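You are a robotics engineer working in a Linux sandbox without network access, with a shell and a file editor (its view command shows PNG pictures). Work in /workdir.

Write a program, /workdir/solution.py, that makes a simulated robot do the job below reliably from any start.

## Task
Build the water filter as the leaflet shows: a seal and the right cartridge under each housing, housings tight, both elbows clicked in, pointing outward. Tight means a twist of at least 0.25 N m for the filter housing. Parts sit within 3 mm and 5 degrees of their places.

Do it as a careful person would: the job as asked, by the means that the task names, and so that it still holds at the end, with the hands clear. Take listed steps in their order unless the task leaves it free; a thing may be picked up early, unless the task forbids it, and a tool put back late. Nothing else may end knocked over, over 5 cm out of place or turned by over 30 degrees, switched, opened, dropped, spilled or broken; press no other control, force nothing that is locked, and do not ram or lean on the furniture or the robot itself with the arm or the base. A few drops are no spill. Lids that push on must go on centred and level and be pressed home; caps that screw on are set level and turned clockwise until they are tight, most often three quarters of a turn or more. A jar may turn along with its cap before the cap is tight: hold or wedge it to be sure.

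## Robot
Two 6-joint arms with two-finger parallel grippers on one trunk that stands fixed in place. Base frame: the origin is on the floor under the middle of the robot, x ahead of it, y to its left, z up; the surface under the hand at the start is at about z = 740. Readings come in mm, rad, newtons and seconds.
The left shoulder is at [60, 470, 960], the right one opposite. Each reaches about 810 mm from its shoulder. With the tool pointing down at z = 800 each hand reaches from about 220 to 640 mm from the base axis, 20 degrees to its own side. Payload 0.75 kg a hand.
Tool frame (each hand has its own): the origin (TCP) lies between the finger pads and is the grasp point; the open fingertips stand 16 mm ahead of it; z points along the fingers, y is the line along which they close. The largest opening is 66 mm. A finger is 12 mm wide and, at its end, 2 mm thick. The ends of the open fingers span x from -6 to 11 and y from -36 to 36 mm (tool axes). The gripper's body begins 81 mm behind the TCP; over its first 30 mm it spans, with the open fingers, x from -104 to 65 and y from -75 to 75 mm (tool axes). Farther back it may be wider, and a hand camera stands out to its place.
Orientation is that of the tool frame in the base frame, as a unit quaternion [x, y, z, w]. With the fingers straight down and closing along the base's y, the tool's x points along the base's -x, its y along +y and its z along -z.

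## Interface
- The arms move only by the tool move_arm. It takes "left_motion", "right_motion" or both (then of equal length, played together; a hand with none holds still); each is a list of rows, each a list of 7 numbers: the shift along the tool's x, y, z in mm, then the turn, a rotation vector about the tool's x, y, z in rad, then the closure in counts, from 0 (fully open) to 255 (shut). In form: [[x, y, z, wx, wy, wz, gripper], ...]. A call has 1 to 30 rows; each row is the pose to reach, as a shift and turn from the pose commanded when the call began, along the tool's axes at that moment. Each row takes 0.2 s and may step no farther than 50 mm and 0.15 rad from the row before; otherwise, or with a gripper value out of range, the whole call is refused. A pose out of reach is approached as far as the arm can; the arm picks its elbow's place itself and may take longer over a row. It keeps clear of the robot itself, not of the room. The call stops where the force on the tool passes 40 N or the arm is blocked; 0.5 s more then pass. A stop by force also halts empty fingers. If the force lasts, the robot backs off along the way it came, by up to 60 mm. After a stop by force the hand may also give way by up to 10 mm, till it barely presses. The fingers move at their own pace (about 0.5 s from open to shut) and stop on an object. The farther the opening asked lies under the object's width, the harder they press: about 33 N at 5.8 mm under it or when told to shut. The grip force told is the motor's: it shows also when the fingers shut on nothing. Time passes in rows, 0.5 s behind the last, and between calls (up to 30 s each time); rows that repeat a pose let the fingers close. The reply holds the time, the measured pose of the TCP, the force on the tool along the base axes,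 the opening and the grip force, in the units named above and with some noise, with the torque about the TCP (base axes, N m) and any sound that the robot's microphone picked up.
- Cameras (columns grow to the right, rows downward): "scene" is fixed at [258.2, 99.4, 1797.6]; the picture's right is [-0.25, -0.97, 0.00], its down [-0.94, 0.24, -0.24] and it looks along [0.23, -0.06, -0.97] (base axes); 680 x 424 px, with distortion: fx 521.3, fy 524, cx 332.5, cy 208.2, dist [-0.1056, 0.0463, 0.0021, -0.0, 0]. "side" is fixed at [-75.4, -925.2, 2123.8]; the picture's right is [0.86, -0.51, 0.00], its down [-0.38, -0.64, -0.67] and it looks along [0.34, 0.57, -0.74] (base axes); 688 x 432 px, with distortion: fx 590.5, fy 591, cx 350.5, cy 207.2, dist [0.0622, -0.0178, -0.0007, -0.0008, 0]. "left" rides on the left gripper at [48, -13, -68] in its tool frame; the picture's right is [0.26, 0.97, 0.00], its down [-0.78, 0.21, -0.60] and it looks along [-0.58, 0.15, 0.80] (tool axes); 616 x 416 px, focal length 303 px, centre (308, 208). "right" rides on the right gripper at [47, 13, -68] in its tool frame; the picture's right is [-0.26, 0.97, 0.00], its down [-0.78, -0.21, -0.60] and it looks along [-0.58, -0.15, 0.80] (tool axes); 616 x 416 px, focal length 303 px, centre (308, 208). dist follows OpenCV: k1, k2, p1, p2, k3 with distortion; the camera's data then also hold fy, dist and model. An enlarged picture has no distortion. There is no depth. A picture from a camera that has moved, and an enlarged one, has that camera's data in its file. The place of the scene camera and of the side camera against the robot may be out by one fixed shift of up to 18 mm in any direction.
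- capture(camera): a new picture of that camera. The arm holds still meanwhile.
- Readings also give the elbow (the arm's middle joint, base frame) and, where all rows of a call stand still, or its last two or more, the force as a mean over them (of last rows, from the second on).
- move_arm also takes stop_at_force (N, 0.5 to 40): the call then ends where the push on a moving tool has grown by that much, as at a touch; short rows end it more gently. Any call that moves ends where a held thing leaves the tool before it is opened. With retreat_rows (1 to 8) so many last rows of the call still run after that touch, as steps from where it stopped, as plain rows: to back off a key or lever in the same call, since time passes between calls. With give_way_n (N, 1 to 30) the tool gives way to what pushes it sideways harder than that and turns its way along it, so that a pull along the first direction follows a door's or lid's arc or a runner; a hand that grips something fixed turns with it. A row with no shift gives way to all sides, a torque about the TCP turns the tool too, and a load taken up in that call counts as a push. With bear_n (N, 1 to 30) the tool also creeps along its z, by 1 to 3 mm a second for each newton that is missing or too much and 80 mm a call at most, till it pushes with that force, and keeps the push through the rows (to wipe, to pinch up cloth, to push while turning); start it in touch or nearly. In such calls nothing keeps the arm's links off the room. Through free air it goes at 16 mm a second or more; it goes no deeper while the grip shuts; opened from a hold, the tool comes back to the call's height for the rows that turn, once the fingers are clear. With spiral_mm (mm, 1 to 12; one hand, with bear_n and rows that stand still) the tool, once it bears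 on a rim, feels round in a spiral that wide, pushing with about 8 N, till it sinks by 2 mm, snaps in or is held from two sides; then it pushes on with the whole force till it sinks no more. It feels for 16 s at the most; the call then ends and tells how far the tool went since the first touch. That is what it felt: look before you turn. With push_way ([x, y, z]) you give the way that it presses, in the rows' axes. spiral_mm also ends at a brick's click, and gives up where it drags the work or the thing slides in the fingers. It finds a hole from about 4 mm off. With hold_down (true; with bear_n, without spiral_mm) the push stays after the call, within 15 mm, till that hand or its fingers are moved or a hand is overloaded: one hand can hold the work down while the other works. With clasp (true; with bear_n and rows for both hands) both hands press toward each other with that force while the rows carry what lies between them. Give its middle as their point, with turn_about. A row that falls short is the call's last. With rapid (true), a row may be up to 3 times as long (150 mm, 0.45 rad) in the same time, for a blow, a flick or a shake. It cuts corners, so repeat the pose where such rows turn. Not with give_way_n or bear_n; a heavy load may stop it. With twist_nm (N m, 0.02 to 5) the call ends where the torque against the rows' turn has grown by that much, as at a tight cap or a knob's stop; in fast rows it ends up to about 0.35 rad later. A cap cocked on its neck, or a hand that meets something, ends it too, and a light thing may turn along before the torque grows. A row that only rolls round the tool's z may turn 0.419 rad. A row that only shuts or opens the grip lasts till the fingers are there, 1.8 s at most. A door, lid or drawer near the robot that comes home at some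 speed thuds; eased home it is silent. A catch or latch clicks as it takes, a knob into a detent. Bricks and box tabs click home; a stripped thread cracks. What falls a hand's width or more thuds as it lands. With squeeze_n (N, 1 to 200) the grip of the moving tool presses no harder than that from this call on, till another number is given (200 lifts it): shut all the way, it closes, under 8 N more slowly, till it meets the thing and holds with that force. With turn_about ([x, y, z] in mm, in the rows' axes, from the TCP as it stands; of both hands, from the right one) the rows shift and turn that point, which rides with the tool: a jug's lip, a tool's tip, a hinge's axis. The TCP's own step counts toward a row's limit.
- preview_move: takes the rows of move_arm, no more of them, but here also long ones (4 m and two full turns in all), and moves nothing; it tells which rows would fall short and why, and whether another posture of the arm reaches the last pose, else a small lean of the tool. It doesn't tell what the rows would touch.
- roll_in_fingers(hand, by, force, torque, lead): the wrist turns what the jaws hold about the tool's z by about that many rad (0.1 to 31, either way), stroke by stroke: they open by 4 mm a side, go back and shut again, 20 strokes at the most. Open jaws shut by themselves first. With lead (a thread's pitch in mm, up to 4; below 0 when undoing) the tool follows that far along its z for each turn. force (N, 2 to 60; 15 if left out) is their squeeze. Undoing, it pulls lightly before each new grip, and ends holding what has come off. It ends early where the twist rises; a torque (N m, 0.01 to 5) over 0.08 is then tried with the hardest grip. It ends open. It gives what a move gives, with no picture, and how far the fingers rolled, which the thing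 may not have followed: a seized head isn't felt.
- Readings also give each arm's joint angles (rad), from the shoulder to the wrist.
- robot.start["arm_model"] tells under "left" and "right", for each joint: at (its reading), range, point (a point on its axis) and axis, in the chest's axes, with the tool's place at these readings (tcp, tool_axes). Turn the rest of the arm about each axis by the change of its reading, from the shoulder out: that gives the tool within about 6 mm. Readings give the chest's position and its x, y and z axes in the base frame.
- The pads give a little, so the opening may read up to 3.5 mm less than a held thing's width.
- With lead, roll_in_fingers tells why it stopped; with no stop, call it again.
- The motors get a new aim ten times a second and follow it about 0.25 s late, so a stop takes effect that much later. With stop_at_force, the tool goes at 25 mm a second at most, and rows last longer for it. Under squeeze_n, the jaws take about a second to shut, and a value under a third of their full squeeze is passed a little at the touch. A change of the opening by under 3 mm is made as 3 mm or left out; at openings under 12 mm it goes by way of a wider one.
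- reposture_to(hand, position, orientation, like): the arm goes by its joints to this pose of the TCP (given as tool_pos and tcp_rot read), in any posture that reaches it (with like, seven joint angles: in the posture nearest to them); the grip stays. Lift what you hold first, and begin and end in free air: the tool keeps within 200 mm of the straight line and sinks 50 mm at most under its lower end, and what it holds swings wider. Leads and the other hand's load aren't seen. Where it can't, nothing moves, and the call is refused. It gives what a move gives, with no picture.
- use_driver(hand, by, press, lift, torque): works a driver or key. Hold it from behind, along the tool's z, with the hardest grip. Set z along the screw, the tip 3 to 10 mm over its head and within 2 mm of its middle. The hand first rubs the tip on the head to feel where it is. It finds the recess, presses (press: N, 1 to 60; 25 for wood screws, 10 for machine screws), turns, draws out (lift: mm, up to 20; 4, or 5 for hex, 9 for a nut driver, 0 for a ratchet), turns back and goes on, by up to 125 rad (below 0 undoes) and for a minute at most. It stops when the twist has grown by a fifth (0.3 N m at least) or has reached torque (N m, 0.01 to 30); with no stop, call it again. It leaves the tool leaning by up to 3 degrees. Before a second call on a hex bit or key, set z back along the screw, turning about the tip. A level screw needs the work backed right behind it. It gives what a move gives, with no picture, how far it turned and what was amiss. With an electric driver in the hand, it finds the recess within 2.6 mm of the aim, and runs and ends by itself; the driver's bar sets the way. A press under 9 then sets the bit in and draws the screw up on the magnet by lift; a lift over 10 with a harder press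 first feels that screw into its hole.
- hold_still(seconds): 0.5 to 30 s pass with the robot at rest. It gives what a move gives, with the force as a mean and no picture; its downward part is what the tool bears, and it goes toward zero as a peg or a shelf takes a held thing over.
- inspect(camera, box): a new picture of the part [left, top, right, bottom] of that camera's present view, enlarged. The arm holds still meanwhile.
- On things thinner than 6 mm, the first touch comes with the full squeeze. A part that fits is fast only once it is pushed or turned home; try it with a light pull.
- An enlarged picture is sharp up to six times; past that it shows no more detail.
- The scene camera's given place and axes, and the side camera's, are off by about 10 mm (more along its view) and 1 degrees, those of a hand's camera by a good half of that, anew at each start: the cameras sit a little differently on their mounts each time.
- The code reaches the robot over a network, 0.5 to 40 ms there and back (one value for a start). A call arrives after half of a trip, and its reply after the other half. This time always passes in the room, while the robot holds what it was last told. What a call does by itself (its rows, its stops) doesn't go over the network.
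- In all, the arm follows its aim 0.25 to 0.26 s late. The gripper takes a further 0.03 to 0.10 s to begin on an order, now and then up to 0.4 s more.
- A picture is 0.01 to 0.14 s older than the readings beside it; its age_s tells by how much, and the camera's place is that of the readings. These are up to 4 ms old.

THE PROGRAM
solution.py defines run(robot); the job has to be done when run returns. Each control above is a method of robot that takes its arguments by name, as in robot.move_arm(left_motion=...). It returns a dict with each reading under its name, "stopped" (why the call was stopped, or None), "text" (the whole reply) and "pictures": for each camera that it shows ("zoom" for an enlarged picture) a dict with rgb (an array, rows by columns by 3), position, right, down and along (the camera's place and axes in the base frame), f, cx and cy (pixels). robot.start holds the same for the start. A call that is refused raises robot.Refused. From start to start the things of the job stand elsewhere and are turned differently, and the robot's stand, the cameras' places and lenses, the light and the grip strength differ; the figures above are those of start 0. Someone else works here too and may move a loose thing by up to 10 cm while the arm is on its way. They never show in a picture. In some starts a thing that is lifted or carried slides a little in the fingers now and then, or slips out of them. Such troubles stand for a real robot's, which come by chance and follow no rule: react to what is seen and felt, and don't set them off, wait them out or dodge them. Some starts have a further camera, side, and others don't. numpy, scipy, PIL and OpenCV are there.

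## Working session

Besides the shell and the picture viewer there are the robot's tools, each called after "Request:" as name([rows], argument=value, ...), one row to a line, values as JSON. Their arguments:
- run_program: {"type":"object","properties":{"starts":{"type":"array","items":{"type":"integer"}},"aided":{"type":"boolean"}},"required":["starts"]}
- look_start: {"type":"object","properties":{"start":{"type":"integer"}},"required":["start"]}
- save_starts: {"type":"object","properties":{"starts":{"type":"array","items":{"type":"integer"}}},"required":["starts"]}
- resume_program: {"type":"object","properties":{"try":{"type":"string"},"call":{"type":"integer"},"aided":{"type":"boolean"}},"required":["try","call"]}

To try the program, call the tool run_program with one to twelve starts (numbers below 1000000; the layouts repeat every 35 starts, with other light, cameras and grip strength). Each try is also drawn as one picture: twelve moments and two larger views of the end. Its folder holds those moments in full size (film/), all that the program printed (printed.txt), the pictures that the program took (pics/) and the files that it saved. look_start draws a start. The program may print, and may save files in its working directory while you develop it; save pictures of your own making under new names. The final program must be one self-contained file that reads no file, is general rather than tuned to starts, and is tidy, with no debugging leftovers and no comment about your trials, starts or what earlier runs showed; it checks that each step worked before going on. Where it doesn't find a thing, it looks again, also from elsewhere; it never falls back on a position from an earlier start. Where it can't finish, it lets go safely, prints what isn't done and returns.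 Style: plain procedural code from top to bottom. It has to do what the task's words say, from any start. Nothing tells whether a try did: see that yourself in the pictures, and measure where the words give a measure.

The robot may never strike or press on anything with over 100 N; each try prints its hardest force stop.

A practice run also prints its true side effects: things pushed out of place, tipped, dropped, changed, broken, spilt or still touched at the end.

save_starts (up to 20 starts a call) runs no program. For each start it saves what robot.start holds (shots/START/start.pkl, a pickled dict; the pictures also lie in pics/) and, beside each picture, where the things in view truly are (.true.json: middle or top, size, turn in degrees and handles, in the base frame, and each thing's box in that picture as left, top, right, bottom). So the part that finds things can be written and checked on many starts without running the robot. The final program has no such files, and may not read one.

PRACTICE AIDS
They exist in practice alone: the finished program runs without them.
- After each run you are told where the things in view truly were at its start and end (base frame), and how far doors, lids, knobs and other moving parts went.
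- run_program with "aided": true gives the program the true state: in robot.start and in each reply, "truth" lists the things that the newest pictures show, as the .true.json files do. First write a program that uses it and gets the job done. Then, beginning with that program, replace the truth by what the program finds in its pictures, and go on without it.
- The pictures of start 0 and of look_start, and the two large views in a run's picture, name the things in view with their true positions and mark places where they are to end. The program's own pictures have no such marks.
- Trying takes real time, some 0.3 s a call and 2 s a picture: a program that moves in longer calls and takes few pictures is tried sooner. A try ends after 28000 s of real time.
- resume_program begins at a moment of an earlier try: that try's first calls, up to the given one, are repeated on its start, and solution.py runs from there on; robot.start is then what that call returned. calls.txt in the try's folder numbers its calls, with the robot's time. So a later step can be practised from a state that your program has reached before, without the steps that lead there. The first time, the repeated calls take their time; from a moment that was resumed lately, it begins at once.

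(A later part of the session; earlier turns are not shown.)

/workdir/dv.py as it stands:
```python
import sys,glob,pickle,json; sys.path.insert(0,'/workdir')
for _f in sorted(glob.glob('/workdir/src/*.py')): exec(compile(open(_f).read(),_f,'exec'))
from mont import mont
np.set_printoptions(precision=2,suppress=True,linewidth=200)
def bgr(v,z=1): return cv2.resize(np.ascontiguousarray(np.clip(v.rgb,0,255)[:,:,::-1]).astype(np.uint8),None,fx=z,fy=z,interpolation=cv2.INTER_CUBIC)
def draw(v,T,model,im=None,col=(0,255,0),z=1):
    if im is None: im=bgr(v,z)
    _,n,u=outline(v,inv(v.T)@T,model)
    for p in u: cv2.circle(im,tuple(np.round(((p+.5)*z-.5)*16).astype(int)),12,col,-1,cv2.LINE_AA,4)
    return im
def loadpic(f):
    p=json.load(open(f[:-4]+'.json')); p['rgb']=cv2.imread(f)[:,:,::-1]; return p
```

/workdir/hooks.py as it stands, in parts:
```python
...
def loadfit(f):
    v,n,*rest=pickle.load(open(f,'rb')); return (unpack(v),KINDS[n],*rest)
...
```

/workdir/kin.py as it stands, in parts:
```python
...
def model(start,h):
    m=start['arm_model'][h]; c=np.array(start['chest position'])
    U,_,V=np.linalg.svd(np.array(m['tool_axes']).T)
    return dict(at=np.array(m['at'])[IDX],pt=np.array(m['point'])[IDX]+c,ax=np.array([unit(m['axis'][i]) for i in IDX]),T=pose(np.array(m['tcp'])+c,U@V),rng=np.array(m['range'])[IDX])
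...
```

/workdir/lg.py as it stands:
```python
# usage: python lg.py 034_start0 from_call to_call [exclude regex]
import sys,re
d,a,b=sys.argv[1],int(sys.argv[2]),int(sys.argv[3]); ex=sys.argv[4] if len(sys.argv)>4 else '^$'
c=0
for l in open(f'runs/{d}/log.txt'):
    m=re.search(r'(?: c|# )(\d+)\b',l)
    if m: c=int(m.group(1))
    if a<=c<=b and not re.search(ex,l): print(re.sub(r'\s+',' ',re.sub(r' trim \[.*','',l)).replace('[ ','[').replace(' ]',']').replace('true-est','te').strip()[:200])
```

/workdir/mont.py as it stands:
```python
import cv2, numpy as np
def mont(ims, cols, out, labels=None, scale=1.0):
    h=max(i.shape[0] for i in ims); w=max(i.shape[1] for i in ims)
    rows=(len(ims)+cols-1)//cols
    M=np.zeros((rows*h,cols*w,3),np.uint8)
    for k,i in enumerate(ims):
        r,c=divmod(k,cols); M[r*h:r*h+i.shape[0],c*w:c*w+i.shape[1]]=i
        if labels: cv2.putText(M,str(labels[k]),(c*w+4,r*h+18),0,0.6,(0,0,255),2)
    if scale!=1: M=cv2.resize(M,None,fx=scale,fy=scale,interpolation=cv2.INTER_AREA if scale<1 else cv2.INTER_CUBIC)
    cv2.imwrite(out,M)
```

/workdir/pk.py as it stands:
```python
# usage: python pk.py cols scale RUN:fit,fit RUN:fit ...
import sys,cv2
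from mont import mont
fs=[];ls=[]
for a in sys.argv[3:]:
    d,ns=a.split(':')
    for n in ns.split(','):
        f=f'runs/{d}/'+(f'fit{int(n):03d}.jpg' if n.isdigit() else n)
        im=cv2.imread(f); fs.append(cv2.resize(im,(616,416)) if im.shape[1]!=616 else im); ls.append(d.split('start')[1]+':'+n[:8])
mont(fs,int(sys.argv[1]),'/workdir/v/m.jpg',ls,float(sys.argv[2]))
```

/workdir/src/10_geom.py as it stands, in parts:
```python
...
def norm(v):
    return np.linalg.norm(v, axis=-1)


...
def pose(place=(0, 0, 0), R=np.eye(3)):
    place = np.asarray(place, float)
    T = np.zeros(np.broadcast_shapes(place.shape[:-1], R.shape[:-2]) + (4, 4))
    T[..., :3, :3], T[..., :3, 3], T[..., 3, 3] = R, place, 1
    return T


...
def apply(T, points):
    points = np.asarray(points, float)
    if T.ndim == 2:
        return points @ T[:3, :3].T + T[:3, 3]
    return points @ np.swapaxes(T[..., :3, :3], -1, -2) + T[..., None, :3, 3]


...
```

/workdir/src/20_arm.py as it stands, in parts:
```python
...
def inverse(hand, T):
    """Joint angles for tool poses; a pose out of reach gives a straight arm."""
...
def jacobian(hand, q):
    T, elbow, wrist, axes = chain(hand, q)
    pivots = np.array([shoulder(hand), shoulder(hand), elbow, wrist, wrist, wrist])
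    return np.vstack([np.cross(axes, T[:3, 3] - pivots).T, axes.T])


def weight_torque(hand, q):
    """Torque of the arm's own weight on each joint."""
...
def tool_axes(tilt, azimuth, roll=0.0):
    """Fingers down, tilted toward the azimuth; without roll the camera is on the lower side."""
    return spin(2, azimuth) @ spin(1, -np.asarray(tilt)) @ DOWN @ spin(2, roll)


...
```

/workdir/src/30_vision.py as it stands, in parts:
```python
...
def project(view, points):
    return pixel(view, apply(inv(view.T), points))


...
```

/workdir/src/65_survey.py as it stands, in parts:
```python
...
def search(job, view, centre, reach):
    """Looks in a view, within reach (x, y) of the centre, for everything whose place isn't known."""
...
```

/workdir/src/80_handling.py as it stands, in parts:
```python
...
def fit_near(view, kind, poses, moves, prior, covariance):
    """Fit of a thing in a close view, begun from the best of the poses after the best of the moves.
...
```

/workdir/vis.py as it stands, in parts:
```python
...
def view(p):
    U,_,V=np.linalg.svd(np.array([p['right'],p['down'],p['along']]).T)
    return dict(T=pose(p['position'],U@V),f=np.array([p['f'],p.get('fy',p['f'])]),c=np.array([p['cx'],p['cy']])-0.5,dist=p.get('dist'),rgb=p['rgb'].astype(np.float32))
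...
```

```bash
cd /workdir && cat > t31.py <<'E'
from dv import *
for d in sorted(glob.glob('runs/036_*')):
    out=pickle.load(open(d+'/fr.pkl','rb')); print(d[5:])
    for hand in SIDE:
        o=[]
        for k in range(3):
            R=[r for r in out if r[0]==hand and r[1]==k]
            lag=lambda sg:np.mean([(r[3]-r[4]) for r in R if r[2]==sg][1:],0)
            tq=lambda sg:np.mean([jacobian(hand,r[4]).T@(r[5]*[1e-3,1e-3,1e-3,1,1,1]) for r in R if r[2]==sg][1:],0)
            f=(lag(1)-lag(-1))/2*[1,-1,1,1,1,1]*1e3; b=((lag(1)+lag(-1))/2+GIVE*weight_torque(hand,R[0][4]))*1e3
            t=(tq(1)-tq(-1))/2*[1,-1,1,1,1,1]
            o.append(' '.join('%4.1f'%x for x in f)+' b'+''.join('%3.0f'%x for x in b[1:5])+(' t'+' '.join('%4.1f'%-x for x in t[:3]) if k==1 else ''))
        print('  ',hand[0],' | '.join(o))
E
python t31.py
```

```text
036_start0
   l  1.6  3.5  8.2  3.7  3.2  2.5 b -4 -0  4 -1 |  3.1 10.6  5.0  4.3  5.3  4.0 b -2 -5 -3  3 t-0.2 -1.0  3.7 |  4.2 14.3  8.9  2.8  2.0  3.8 b -3 -2  6 -1
   r  7.6  4.1  7.5  0.7  1.5  8.2 b -1 -3  1  1 |  4.7 11.4  5.4  4.7  3.8  1.8 b -4 -0 -2 -2 t 0.4 -0.7  3.3 |  4.4 12.8  8.4  7.1  2.0  0.5 b -2 -3 -4  0
036_start1
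   l  4.6  7.3  9.0  3.1  0.1  6.8 b -2 -1  4 -4 |  3.6 12.5  6.5  4.1  4.1  5.3 b -3 -1 -0 -2 t-0.0 -0.5  3.3 |  1.2 12.6  8.1  9.9  1.6 -2.3 b -2 -3  6 -1
   r  3.5  5.8  7.6  2.2  5.4  3.1 b -4 -1  4 -1 |  5.5 11.2  3.3  1.6  4.4  4.2 b -4 -2  1  3 t 0.3  0.0  2.3 |  5.6 14.0  9.7  2.1  1.6  2.2 b -4 -1  6 -1
036_start2
   l  7.3  4.9  6.4  2.6  3.9  7.6 b -3 -0 -2 -1 |  4.8 12.9  6.9  3.2  3.0  2.3 b -1 -1 -6  1 t 0.4 -0.6  3.2 |  6.5 13.4  8.0 -0.5  1.4  4.0 b -4  1 -7  1
   r  6.9  6.0  7.8  2.3  2.2  5.7 b -1 -3  4 -1 |  5.9 12.6  7.4  3.9  2.0  3.0 b -1 -5 -0  3 t 0.3 -0.4  3.0 |  6.8 12.8  8.2 -0.8 -0.1  2.9 b  0 -6  2  5
036_start23
   l  3.1  6.6 11.0  4.9  2.1  3.5 b -3  0 -2 -1 |  4.6 11.8  9.3  3.0  1.7  0.9 b  1 -2 -6  0 t 0.2 -0.7  3.6 |  4.3 10.3  4.4  2.8  4.0  0.5 b -3  0 -5 -0
   r  5.4  5.2  6.9  2.6  3.5  5.2 b -1 -1 -4  0 |  4.7 12.4  6.6  1.3  3.2  1.7 b -0  2 -4 -2 t 0.4 -0.6  3.0 |  3.9 13.8  9.4  4.3  1.5  1.9 b  0 -1 -7  3
036_start25
   l  3.0  7.8 12.2  2.5  1.1  2.2 b -2 -1 -3  1 |  2.0 15.5 12.5  7.2  0.3 -1.2 b -4  4 -7 -2 t 0.0 -0.9  3.7 |  4.2 11.3  5.1  5.4  7.0  0.2 b -3  1 -3  1
   r  2.5  5.5  7.5  3.1  2.3  1.3 b -3 -0 -2 -2 |  5.4 12.3  5.1  1.6  5.6  8.7 b -1 -3 -3  1 t 0.3 -0.7  3.5 |  2.7 11.6  4.0  7.3  2.5  0.6 b -3 -0  1  3
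036_start33
   l  5.3  5.2  7.3  3.0  2.9  6.6 b -5  1  3 -4 |  4.5 10.8  3.9  3.0  5.0  3.6 b -4 -1  1 -3 t 0.3 -0.8  3.4 |  4.9 13.5  8.2  0.5  1.9  4.5 b -3 -3  2  1
   r  4.9  3.4  6.5  3.0  2.0  2.6 b -3 -1  1 -2 |  4.8 13.7  8.6  4.1  0.8  4.1 b -4  1 -0 -2 t 0.3 -0.7  3.1 |  4.8 14.3  9.8  1.7  1.2  2.8 b -3 -2 -1  1
036_start4
   l  2.9  5.1  9.0  3.6  2.3  1.4 b -3  0  4 -2 |  5.7 13.3 11.6  2.2  1.3  4.8 b -2 -2  1 -1 t 0.4 -0.9  3.8 |  2.9 10.1  5.2  4.8  5.0 -2.4 b -2 -4  7  2
   r  7.4  7.1 10.0  1.3  2.1  4.7 b -2 -2  1 -2 |  4.8 14.1  8.3  4.5  1.7  3.5 b -2 -2 -2  2 t 0.4 -0.7  3.4 |  5.3 14.1  8.7 -0.7 -2.6  1.7 b -1 -4  0  3
036_start9
   l  4.7  5.7  6.8  4.7  4.2  4.3 b -3  1  3 -2 |  6.1 12.1  7.6  0.9  3.7  3.8 b -3 -3 -1 -1 t 0.3 -0.9  3.7 |  3.6 13.9 10.8  6.1  0.3 -1.9 b -2 -5  0  3
   r  5.0  5.8  8.1  2.9  3.9  4.8 b -4  0  2 -2 |  4.9 11.5  6.9  2.1  2.3  4.3 b  2 -7  1  5 t 0.3 -0.3  3.0 |  4.4 12.9  5.9  1.1  0.7  3.8 b -3 -2  7  2
```

```bash
cd /workdir && grep -h 'fit_at_seat' runs/035_start9/log.txt | head -8 | cut -c1-60 && python - <<'E'
from hooks import *
ims=[]
for d,n in (('035_start9',12),('035_start9',15),('035_start25',13)):
    fs=[f for f in sorted(glob.glob(f'runs/{d}/fit*.pkl'))[n-3:n+3] if pickle.load(open(f,'rb'))[1]=='seal' and pickle.load(open(f,'rb'))[7]=='fit_at_seat']
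    v,kind,poses,moves,prior,cov,r,_,_=loadfit(fs[-1]); u=project(v,apply(prior,[0,0,14])).astype(int); h=int(v.f[0]/norm(v.T[:3,3]-prior[:3,3])*32)
    im=bgr(v)[max(u[1]-h,0):u[1]+h,max(u[0]-h,0):u[0]+h]; ims.append(cv2.resize(im,(500,500),interpolation=cv2.INTER_CUBIC))
cv2.imwrite('v/m.jpg',np.hstack(ims))
E
```

```text
  fit6 c123 fit_at_seat share 0.29 n 29 moved [-0.  -1.8  5.
  fit7 c125 fit_at_seat share 0.22 n 21 moved [-0.2 -0.8  6.
  fit8 c128 fit_at_seat share 0.76 n 56 moved [ 0.1 -1.7 -3.
  fit11 c157 fit_at_seat share 0.96 n 71 moved [-0.5 -0.3  0
  fit14 c186 fit_at_seat share 0.99 n 74 moved [-0.  -0.1  0
  fit18 c225 fit_at_seat share 0.83 n 135 moved [ 0.3 -1.4  
  fit23 c265 fit_at_seat share 0.94 n 152 moved [ 0.4 -0.7  
  fit27 c302 fit_at_seat share 0.21 n 35 moved [-1.1 -0.6 -2Traceback (most recent call last):
  File "<stdin>", line 5, in <module>
IndexError: list index out of range
```

View /workdir/v/m.jpg

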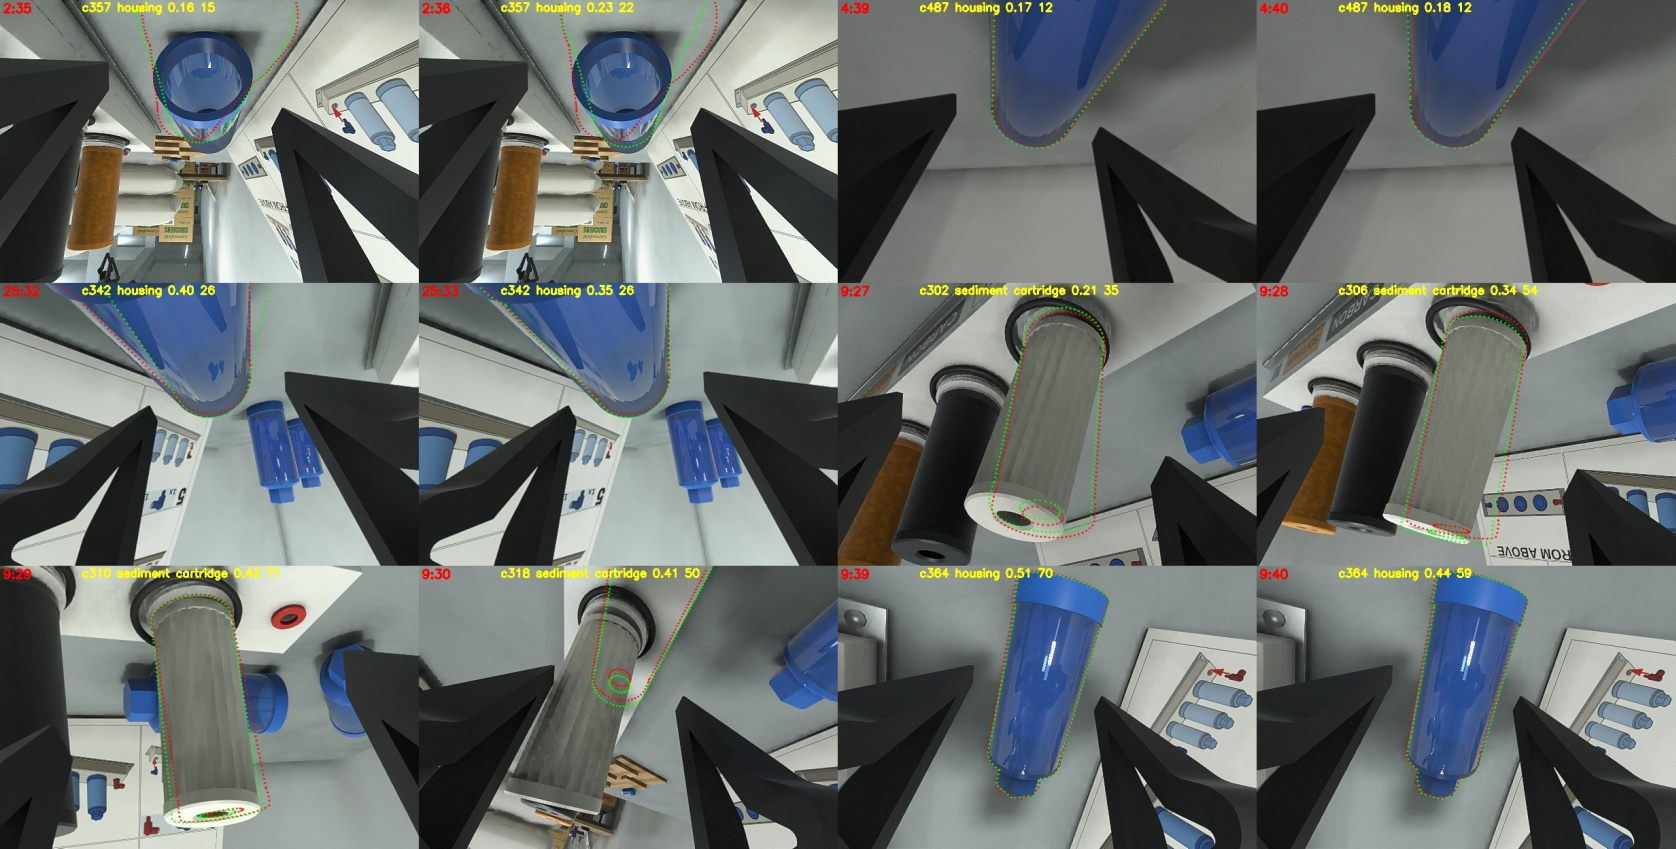

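```bash
cd /workdir && python - <<'E'
from hooks import *
ims=[]
for d,n in (('035_start9',11),('035_start9',14),('035_start9',8)):
    v,kind,poses,moves,prior,cov,r,_,_=loadfit(f'runs/{d}/fit{n:03d}.pkl'); u=project(v,apply(prior,[0,0,14])).astype(int); h=int(v.f[0]/norm(v.T[:3,3]-prior[:3,3])*32)
    im=bgr(v)[max(u[1]-h,0):u[1]+h,max(u[0]-h,0):u[0]+h]; ims.append(cv2.resize(im,(420,420),interpolation=cv2.INTER_CUBIC))
cv2.imwrite('v/m.jpg',np.hstack(ims))
E
```

```text
(no output)
```

View /workdir/v/m.jpg

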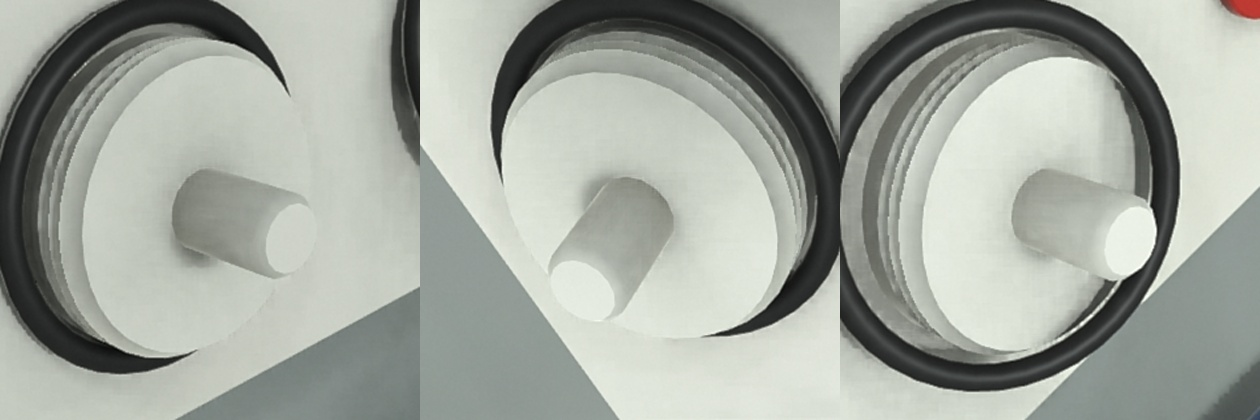

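```bash
cd /workdir && python lg.py 035_start9 99 133 'look_out' | cut -c1-160; python lg.py 035_start23 88 130 'look_out' | cut -c1-160; python pk.py 4 0.6 035_start9:5,6,7,8 035_start23:5,7,8,9
```

```text
search2 c99 [('seal', ([319.0, 112.0, 742.0], 0.79))]
ATTEMPT seal at the inlet end try 3 c99 t211 real 346 waited 224
plan c99 seal [319. 112. 742.] lean 0 left tilt 0 w 4.0 roll False cost 4.8 to [471. 190. 794.] final True
fit4 c101 look_at share 1.00 n 128 moved [0.3 0.8 -0.2] [0. 0. 0.] lean 0.0 | te [8.3 -4.5 0.2] tilt 0 yaw -57.0
glide c108 short -0.4 [0.2 -0.1 0.4 -0.2 -0.2 0.1] F [1.1 -0.6 2.6]
shut c109 -> 3.7 32.8
pick c110 True
fit5 c112 look_at_load share 0.11 n 10 moved [-2.9 2.2 -1.5] [-3.2 -4.6 -0.1] lean 5.6 | te [7. -14.2 1.1] tilt 0 yaw -42.0
glide c118 short 0.9 [0.5 0.7 -0.9 -0. -0.1 0.] F [1.2 -1.4 2.9]
lower c118 True
set_down c118 True
fit6 c123 fit_at_seat share 0.29 n 29 moved [-0. -1.8 5.7] [-1.3 -0.6 -0.2] lean 1.4 | te [5.2 -6.8 2.3] tilt 17 yaw -42.0
fit7 c125 fit_at_seat share 0.22 n 21 moved [-0.2 -0.8 6.4] [0.6 -1.3 0.] lean 1.4 | te [5.4 -7.8 1.6] tilt 17 yaw -42.0
fit8 c128 fit_at_seat share 0.76 n 56 moved [0.1 -1.7 -3.2] [1.4 -1.4 0.1] lean 2.0 | te [5.2 -6.9 11.2] tilt 17 yaw -42.0
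fasten c128 True
ATTEMPT seal at the middle try 1 c133 t263 real 410 waited 286
plan c133 seal [526. -242. 760.] lean 0 right tilt 40 w 4.0 roll False cost 4.6 to [471. 105. 794.] final True
glide c90 short 2.1 [-0.7 1. -2.1 0. 0. 0.] F [0.3 -1. 3.5]
lower c90 True
set_down c90 True
fit5 c95 fit_at_seat share 0.18 n 17 moved [1. -0.8 6.2] [-0.5 1. 0.1] lean 1.1 | te [-14.2 42.7 1.8] tilt 15 yaw 83.0
fit6 c97 fit_at_seat share 0.17 n 16 moved [0.8 -0.7 6.5] [0.5 0.4 -0.1] lean 0.6 | te [-14. 42.6 1.5] tilt 15 yaw 83.0
fit7 c100 fit_at_seat share 0.17 n 17 moved [1.2 0. 7.3] [-0.4 0.9 0.] lean 1.0 | te [-14.3 41.9 0.7] tilt 15 yaw 83.0
fasten c100 False
search2 c103 [('seal', ([522.0, 177.0, 782.0], 0.71))]
ATTEMPT seal at the inlet end try 3 c103 t217 real 353 waited 229
plan c103 seal [522. 177. 782.] lean 0 left tilt 0 w 4.0 roll False cost 4.8 to [531. 135. 794.] final True
fit8 c105 look_at share 0.39 n 46 moved [2.9 -6.2 1.2] [0. -0. 0.] lean 0.1 | te [-6.6 5.7 6.8] tilt 15 yaw 83.0
fit9 c105 look_at share 0.61 n 73 moved [0.9 -3.4 5.5] [-3. -0.1 -0.] lean 3.0 | te [-4.6 3. 2.5] tilt 15 yaw 83.0
glide c112 short -0.8 [0.8 -0.3 0.8 -0.2 -0.2 0.] F [-1.3 0.1 4.6]
shut c113 -> 4.2 28.9
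pick c114 True
fit10 c116 look_at_load share 0.82 n 64 moved [-0.8 -1.4 4.4] [0.8 -9.5 -0.] lean 9.6 | te [-1.6 -1.1 -3.2] tilt 13 yaw 115.0
glide c122 short 3.7 [0.6 0.5 -3.7 0.4 0.1 0.3] F [11.6 -7.2 9.] STALL clear 49.9
lower c122 True
set_down c122 True
fit11 c127 fit_at_seat share 0.97 n 74 moved [-0.2 -0.1 0.5] [0.1 0.2 0.] lean 0.2 | te [-0.9 0.1 -0.5] tilt 0 yaw 116.0
fasten c127 True
ATTEMPT seal at the middle try 1 c130 t255 real 404 waited 278
plan c130 seal [605. -244. 760.] lean 0 right tilt 40 w 4.0 roll False cost 5.1 to [531. 50. 794.] final True
```

View /workdir/v/m.jpg

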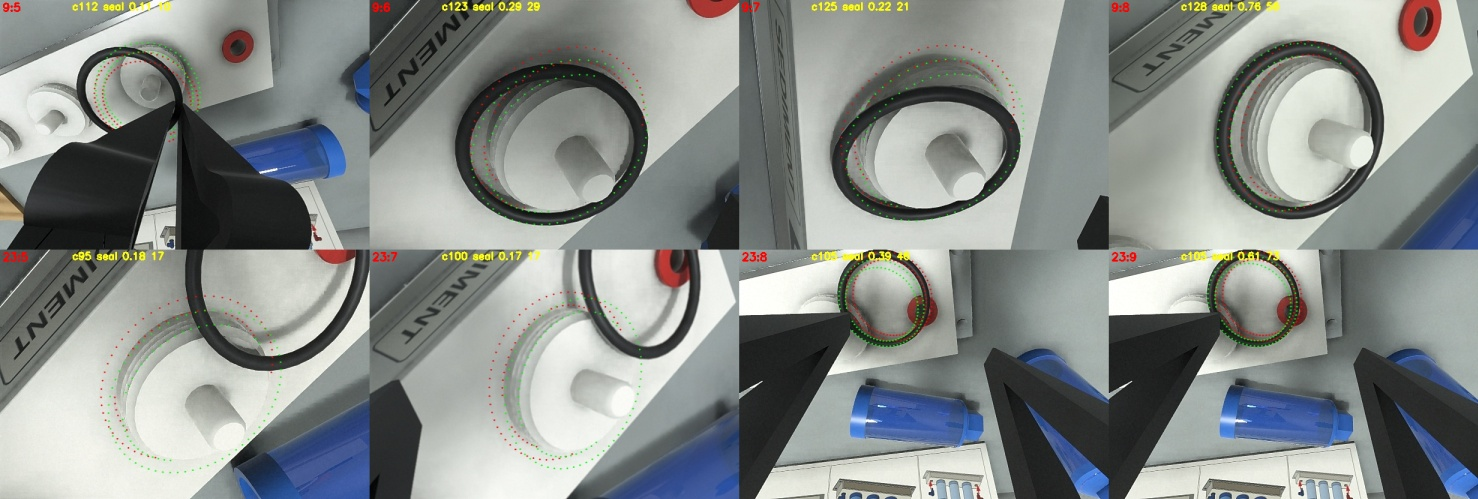

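```bash
cd /workdir && cat t21.py && cat > t32.py <<'E'
from hooks import *
import re
C=[]
for f in sorted(glob.glob('runs/03[45]*/fit*.pkl')):
    d=pickle.load(open(f,'rb'))
    if d[1]=='housing' and d[8]:
        te=np.array(re.search(r'\[(.*?)\]',d[8]).group(1).split(),float)
        C.append((f,d[7],apply(d[6].T,[0,0,71])+te))
print(len(C))
orig=dv.channel
def mk(k):
    def ch(view,colour):
        if colour!='blue' or k==0: return orig(view,colour)
        if 'x' not in view.channels:
            g=cv2.GaussianBlur(view.rgb,(0,0),0.7)[...,0]
            view.channels['x']=(orig(view,'blue')-k*np.log(g+60)).astype(np.float32)
        return view.channels['x']
    return ch
res={}
for f,fn,tr in C:
    v,kind,poses,moves,prior,cov,r,_,_=loadfit(f); row=[]
    for k,con in ((0,.06),(0,.03),(.5,.06),(1,.06),(.5,.035)):
        dv.channel=mk(k); v.channels={}; kind.model.contrast=con
        q=dv.fit_near(v,kind,poses,moves,prior,cov); row.append(np.r_[q.share,tr-apply(q.T,[0,0,71])])
    res[f]=(fn,np.array(row))
pickle.dump(res,open('t32.pkl','wb'))
for fn in ('look_at','look_at_load','fit_at_seat'):
    A=np.array([r[1] for r in res.values() if r[0]==fn]); runs=[f.split('/')[1] for f,r in res.items() if r[0]==fn]
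    ok=norm(A[:,0,1:])<15; A=A[ok]; runs=np.array(runs)[ok]
    E=A[...,1:].copy()
    for u in set(runs): E[runs==u,:,:2]-=np.median(E[runs==u,:,:2],0)
    print(fn,len(A),'share p5',np.percentile(A[...,0],5,0),'p20',np.percentile(A[...,0],20,0),'med',np.median(A[...,0],0),'\n    xy rms',np.sqrt((E[...,:2]**2).sum(-1).mean(0)),'z mean',E[...,2].mean(0),'sd',E[...,2].std(0))
for f,r in res.items():
    if r[1][0,0]<0.5: print(f[5:],r[1][:,0])
E
python t32.py
```

```text
from hooks import *
import re,json
def cases(dirs,names):
    for d,MT in dirs.items():
        job=offline(sorted(glob.glob(f'runs/{d}/state_a*.pkl'))[0]); M=job.manifold.T
        move=M@inv(pose([*MT,780]))   # true -> mine
        for f in sorted(glob.glob(f'runs/{d}/fit*.pkl')):
            v,n,*rest=pickle.load(open(f,'rb'))
            if not any(x in n for x in names): continue
            poses,moves,prior,cov,r,who,tr=rest
            if not tr: continue
            te=np.array(re.search(r'\[(.*?)\]',tr).group(1).split(),float)
            c=np.array({'seal':[0,0,2],'housing':[0,0,71]}.get(n,[8,0,6.15] if 'elbow' in n else [0,0,51]))
            yield f,unpack(v),KINDS[n],poses,moves,prior,cov,r,who,c,apply(move,apply(r.T,c)+te)
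def errs(v,T,c,true):
    e=apply(T,c)-true; s=unit(true-v.T[:3,3]); h=unit(np.cross(s,UP)); return np.array([e@s,e@h,e@np.cross(h,s)])
if __name__=='__main__':
  D={'034_start0':(480,0),'034_start1':(480,0)}
  rows={}
  for f,v,k,poses,moves,prior,cov,r,who,c,true in cases(D,['']):
    rows.setdefault((k.name[:8],who),[]).append(np.r_[errs(v,r.T,c,true),r.share,norm(true-v.T[:3,3])])
  for k,x in sorted(rows.items()): x=np.array(x); print(k,len(x),x.mean(0),x.std(0)[:4])
146
look_at 51 share p5 [0.21 0.6  0.56 0.67 0.7 ] p20 [0.52 0.77 0.73 0.73 0.75] med [0.65 0.89 0.81 0.82 0.83] 
    xy rms [2.54 1.99 2.03 1.92 1.88] z mean [-0.18 -0.31 -0.28 -0.31 -0.33] sd [0.5  0.6  0.63 0.68 0.64]
look_at_load 72 share p5 [0.67 0.81 0.78 0.75 0.79] p20 [0.81 0.9  0.87 0.84 0.87] med [0.9  0.95 0.93 0.93 0.94] 
    xy rms [0.95 0.94 0.91 0.84 0.89] z mean [0.21 0.23 0.16 0.15 0.16] sd [0.52 0.51 0.58 0.63 0.58]
fit_at_seat 21 share p5 [0.72 0.82 0.71 0.71 0.73] p20 [0.77 0.86 0.8  0.79 0.82] med [0.81 0.91 0.85 0.83 0.86] 
    xy rms [0.47 0.48 0.57 0.61 0.6 ] z mean [0.08 0.09 0.38 0.45 0.37] sd [0.5  0.51 0.51 0.52 0.5 ]
035_start2/fit035.pkl [0.16 0.17 0.19 0.24 0.17]
035_start2/fit036.pkl [0.23 0.25 0.37 0.29 0.3 ]
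035_start25/fit032.pkl [0.4  0.62 0.57 0.66 0.61]
035_start25/fit033.pkl [0.35 0.59 0.55 0.63 0.61]
035_start4/fit025.pkl [0.42 0.81 0.72 0.71 0.74]
035_start4/fit039.pkl [0.17 0.28 0.45 0.71 0.75]
035_start4/fit040.pkl [0.18 0.31 0.51 0.71 0.71]
035_start4/fit041.pkl [0.23 0.81 0.89 0.98 0.96]
035_start4/fit042.pkl [0.1  0.8  0.94 0.95 0.98]
035_start9/fit040.pkl [0.44 0.81 0.69 0.72 0.79]
```

```bash
cd /workdir && cat > t33.py <<'E'
from dv import *
R=[r for d in sorted(glob.glob('runs/036_*')) for i,r in enumerate(pickle.load(open(d+'/fr.pkl','rb'))) if i%3]
W=np.array([weight_torque(r[0],r[4]) for r in R]); S=np.array([r[2]*np.array([1,-1,1,1,1,1]) for r in R]); Lg=np.array([r[3]-r[4] for r in R])*1e3; K=np.array([r[1] for r in R])
for k in range(3): print(k,np.abs(W[K==k]).mean(0))
for j in range(6):
    A=np.c_[-W[:,j],S[:,j],S[:,j]*np.abs(W[:,j])] if j in(1,2) else np.c_[-W[:,j],S[:,j]]
    x=np.linalg.lstsq(A,Lg[:,j],rcond=None)[0]; print(j+1,x,'res',(A@x-Lg[:,j]).std().round(1),'now',(Lg[:,j]+1e3*GIVE[j]*W[:,j]-1e3*FRICTION[j]*S[:,j]).std().round(1))
job=None
for p,t in (((480,-100,890),0.2),((480,-100,800),0.5),((300,-300,760),0),((700,-400,760),0.8)):
    print(p,weight_torque('right',inverse('right',pose(p,tool_axes(t,0.6)))))
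E
python t33.py
```

```text
0 [0.   3.31 4.   0.05 0.13 0.  ]
1 [0.   8.17 4.24 0.05 0.26 0.01]
2 [0.   8.42 4.4  0.05 0.46 0.03]
1 [0.  4.6] res 2.5 now 2.6
2 [2.9  1.98 1.35] res 2.5 now 4.5
3 [ 2.96 14.14 -1.55] res 3.6 now 3.7
4 [1.68 3.14] res 4.9 now 5.1
5 [8.86 2.3 ] res 3.7 now 3.9
6 [-16.05   3.01] res 4.4 now 4.9
(480, -100, 890) [0.   9.07 4.08 0.03 0.22 0.  ]
(480, -100, 800) [ 0.    8.49  3.51  0.04  0.37 -0.  ]
(300, -300, 760) [ 0.    5.3   1.97  0.    0.1  -0.  ]
(700, -400, 760) [ 0.    9.72  3.61 -0.24  0.03 -0.  ]
```

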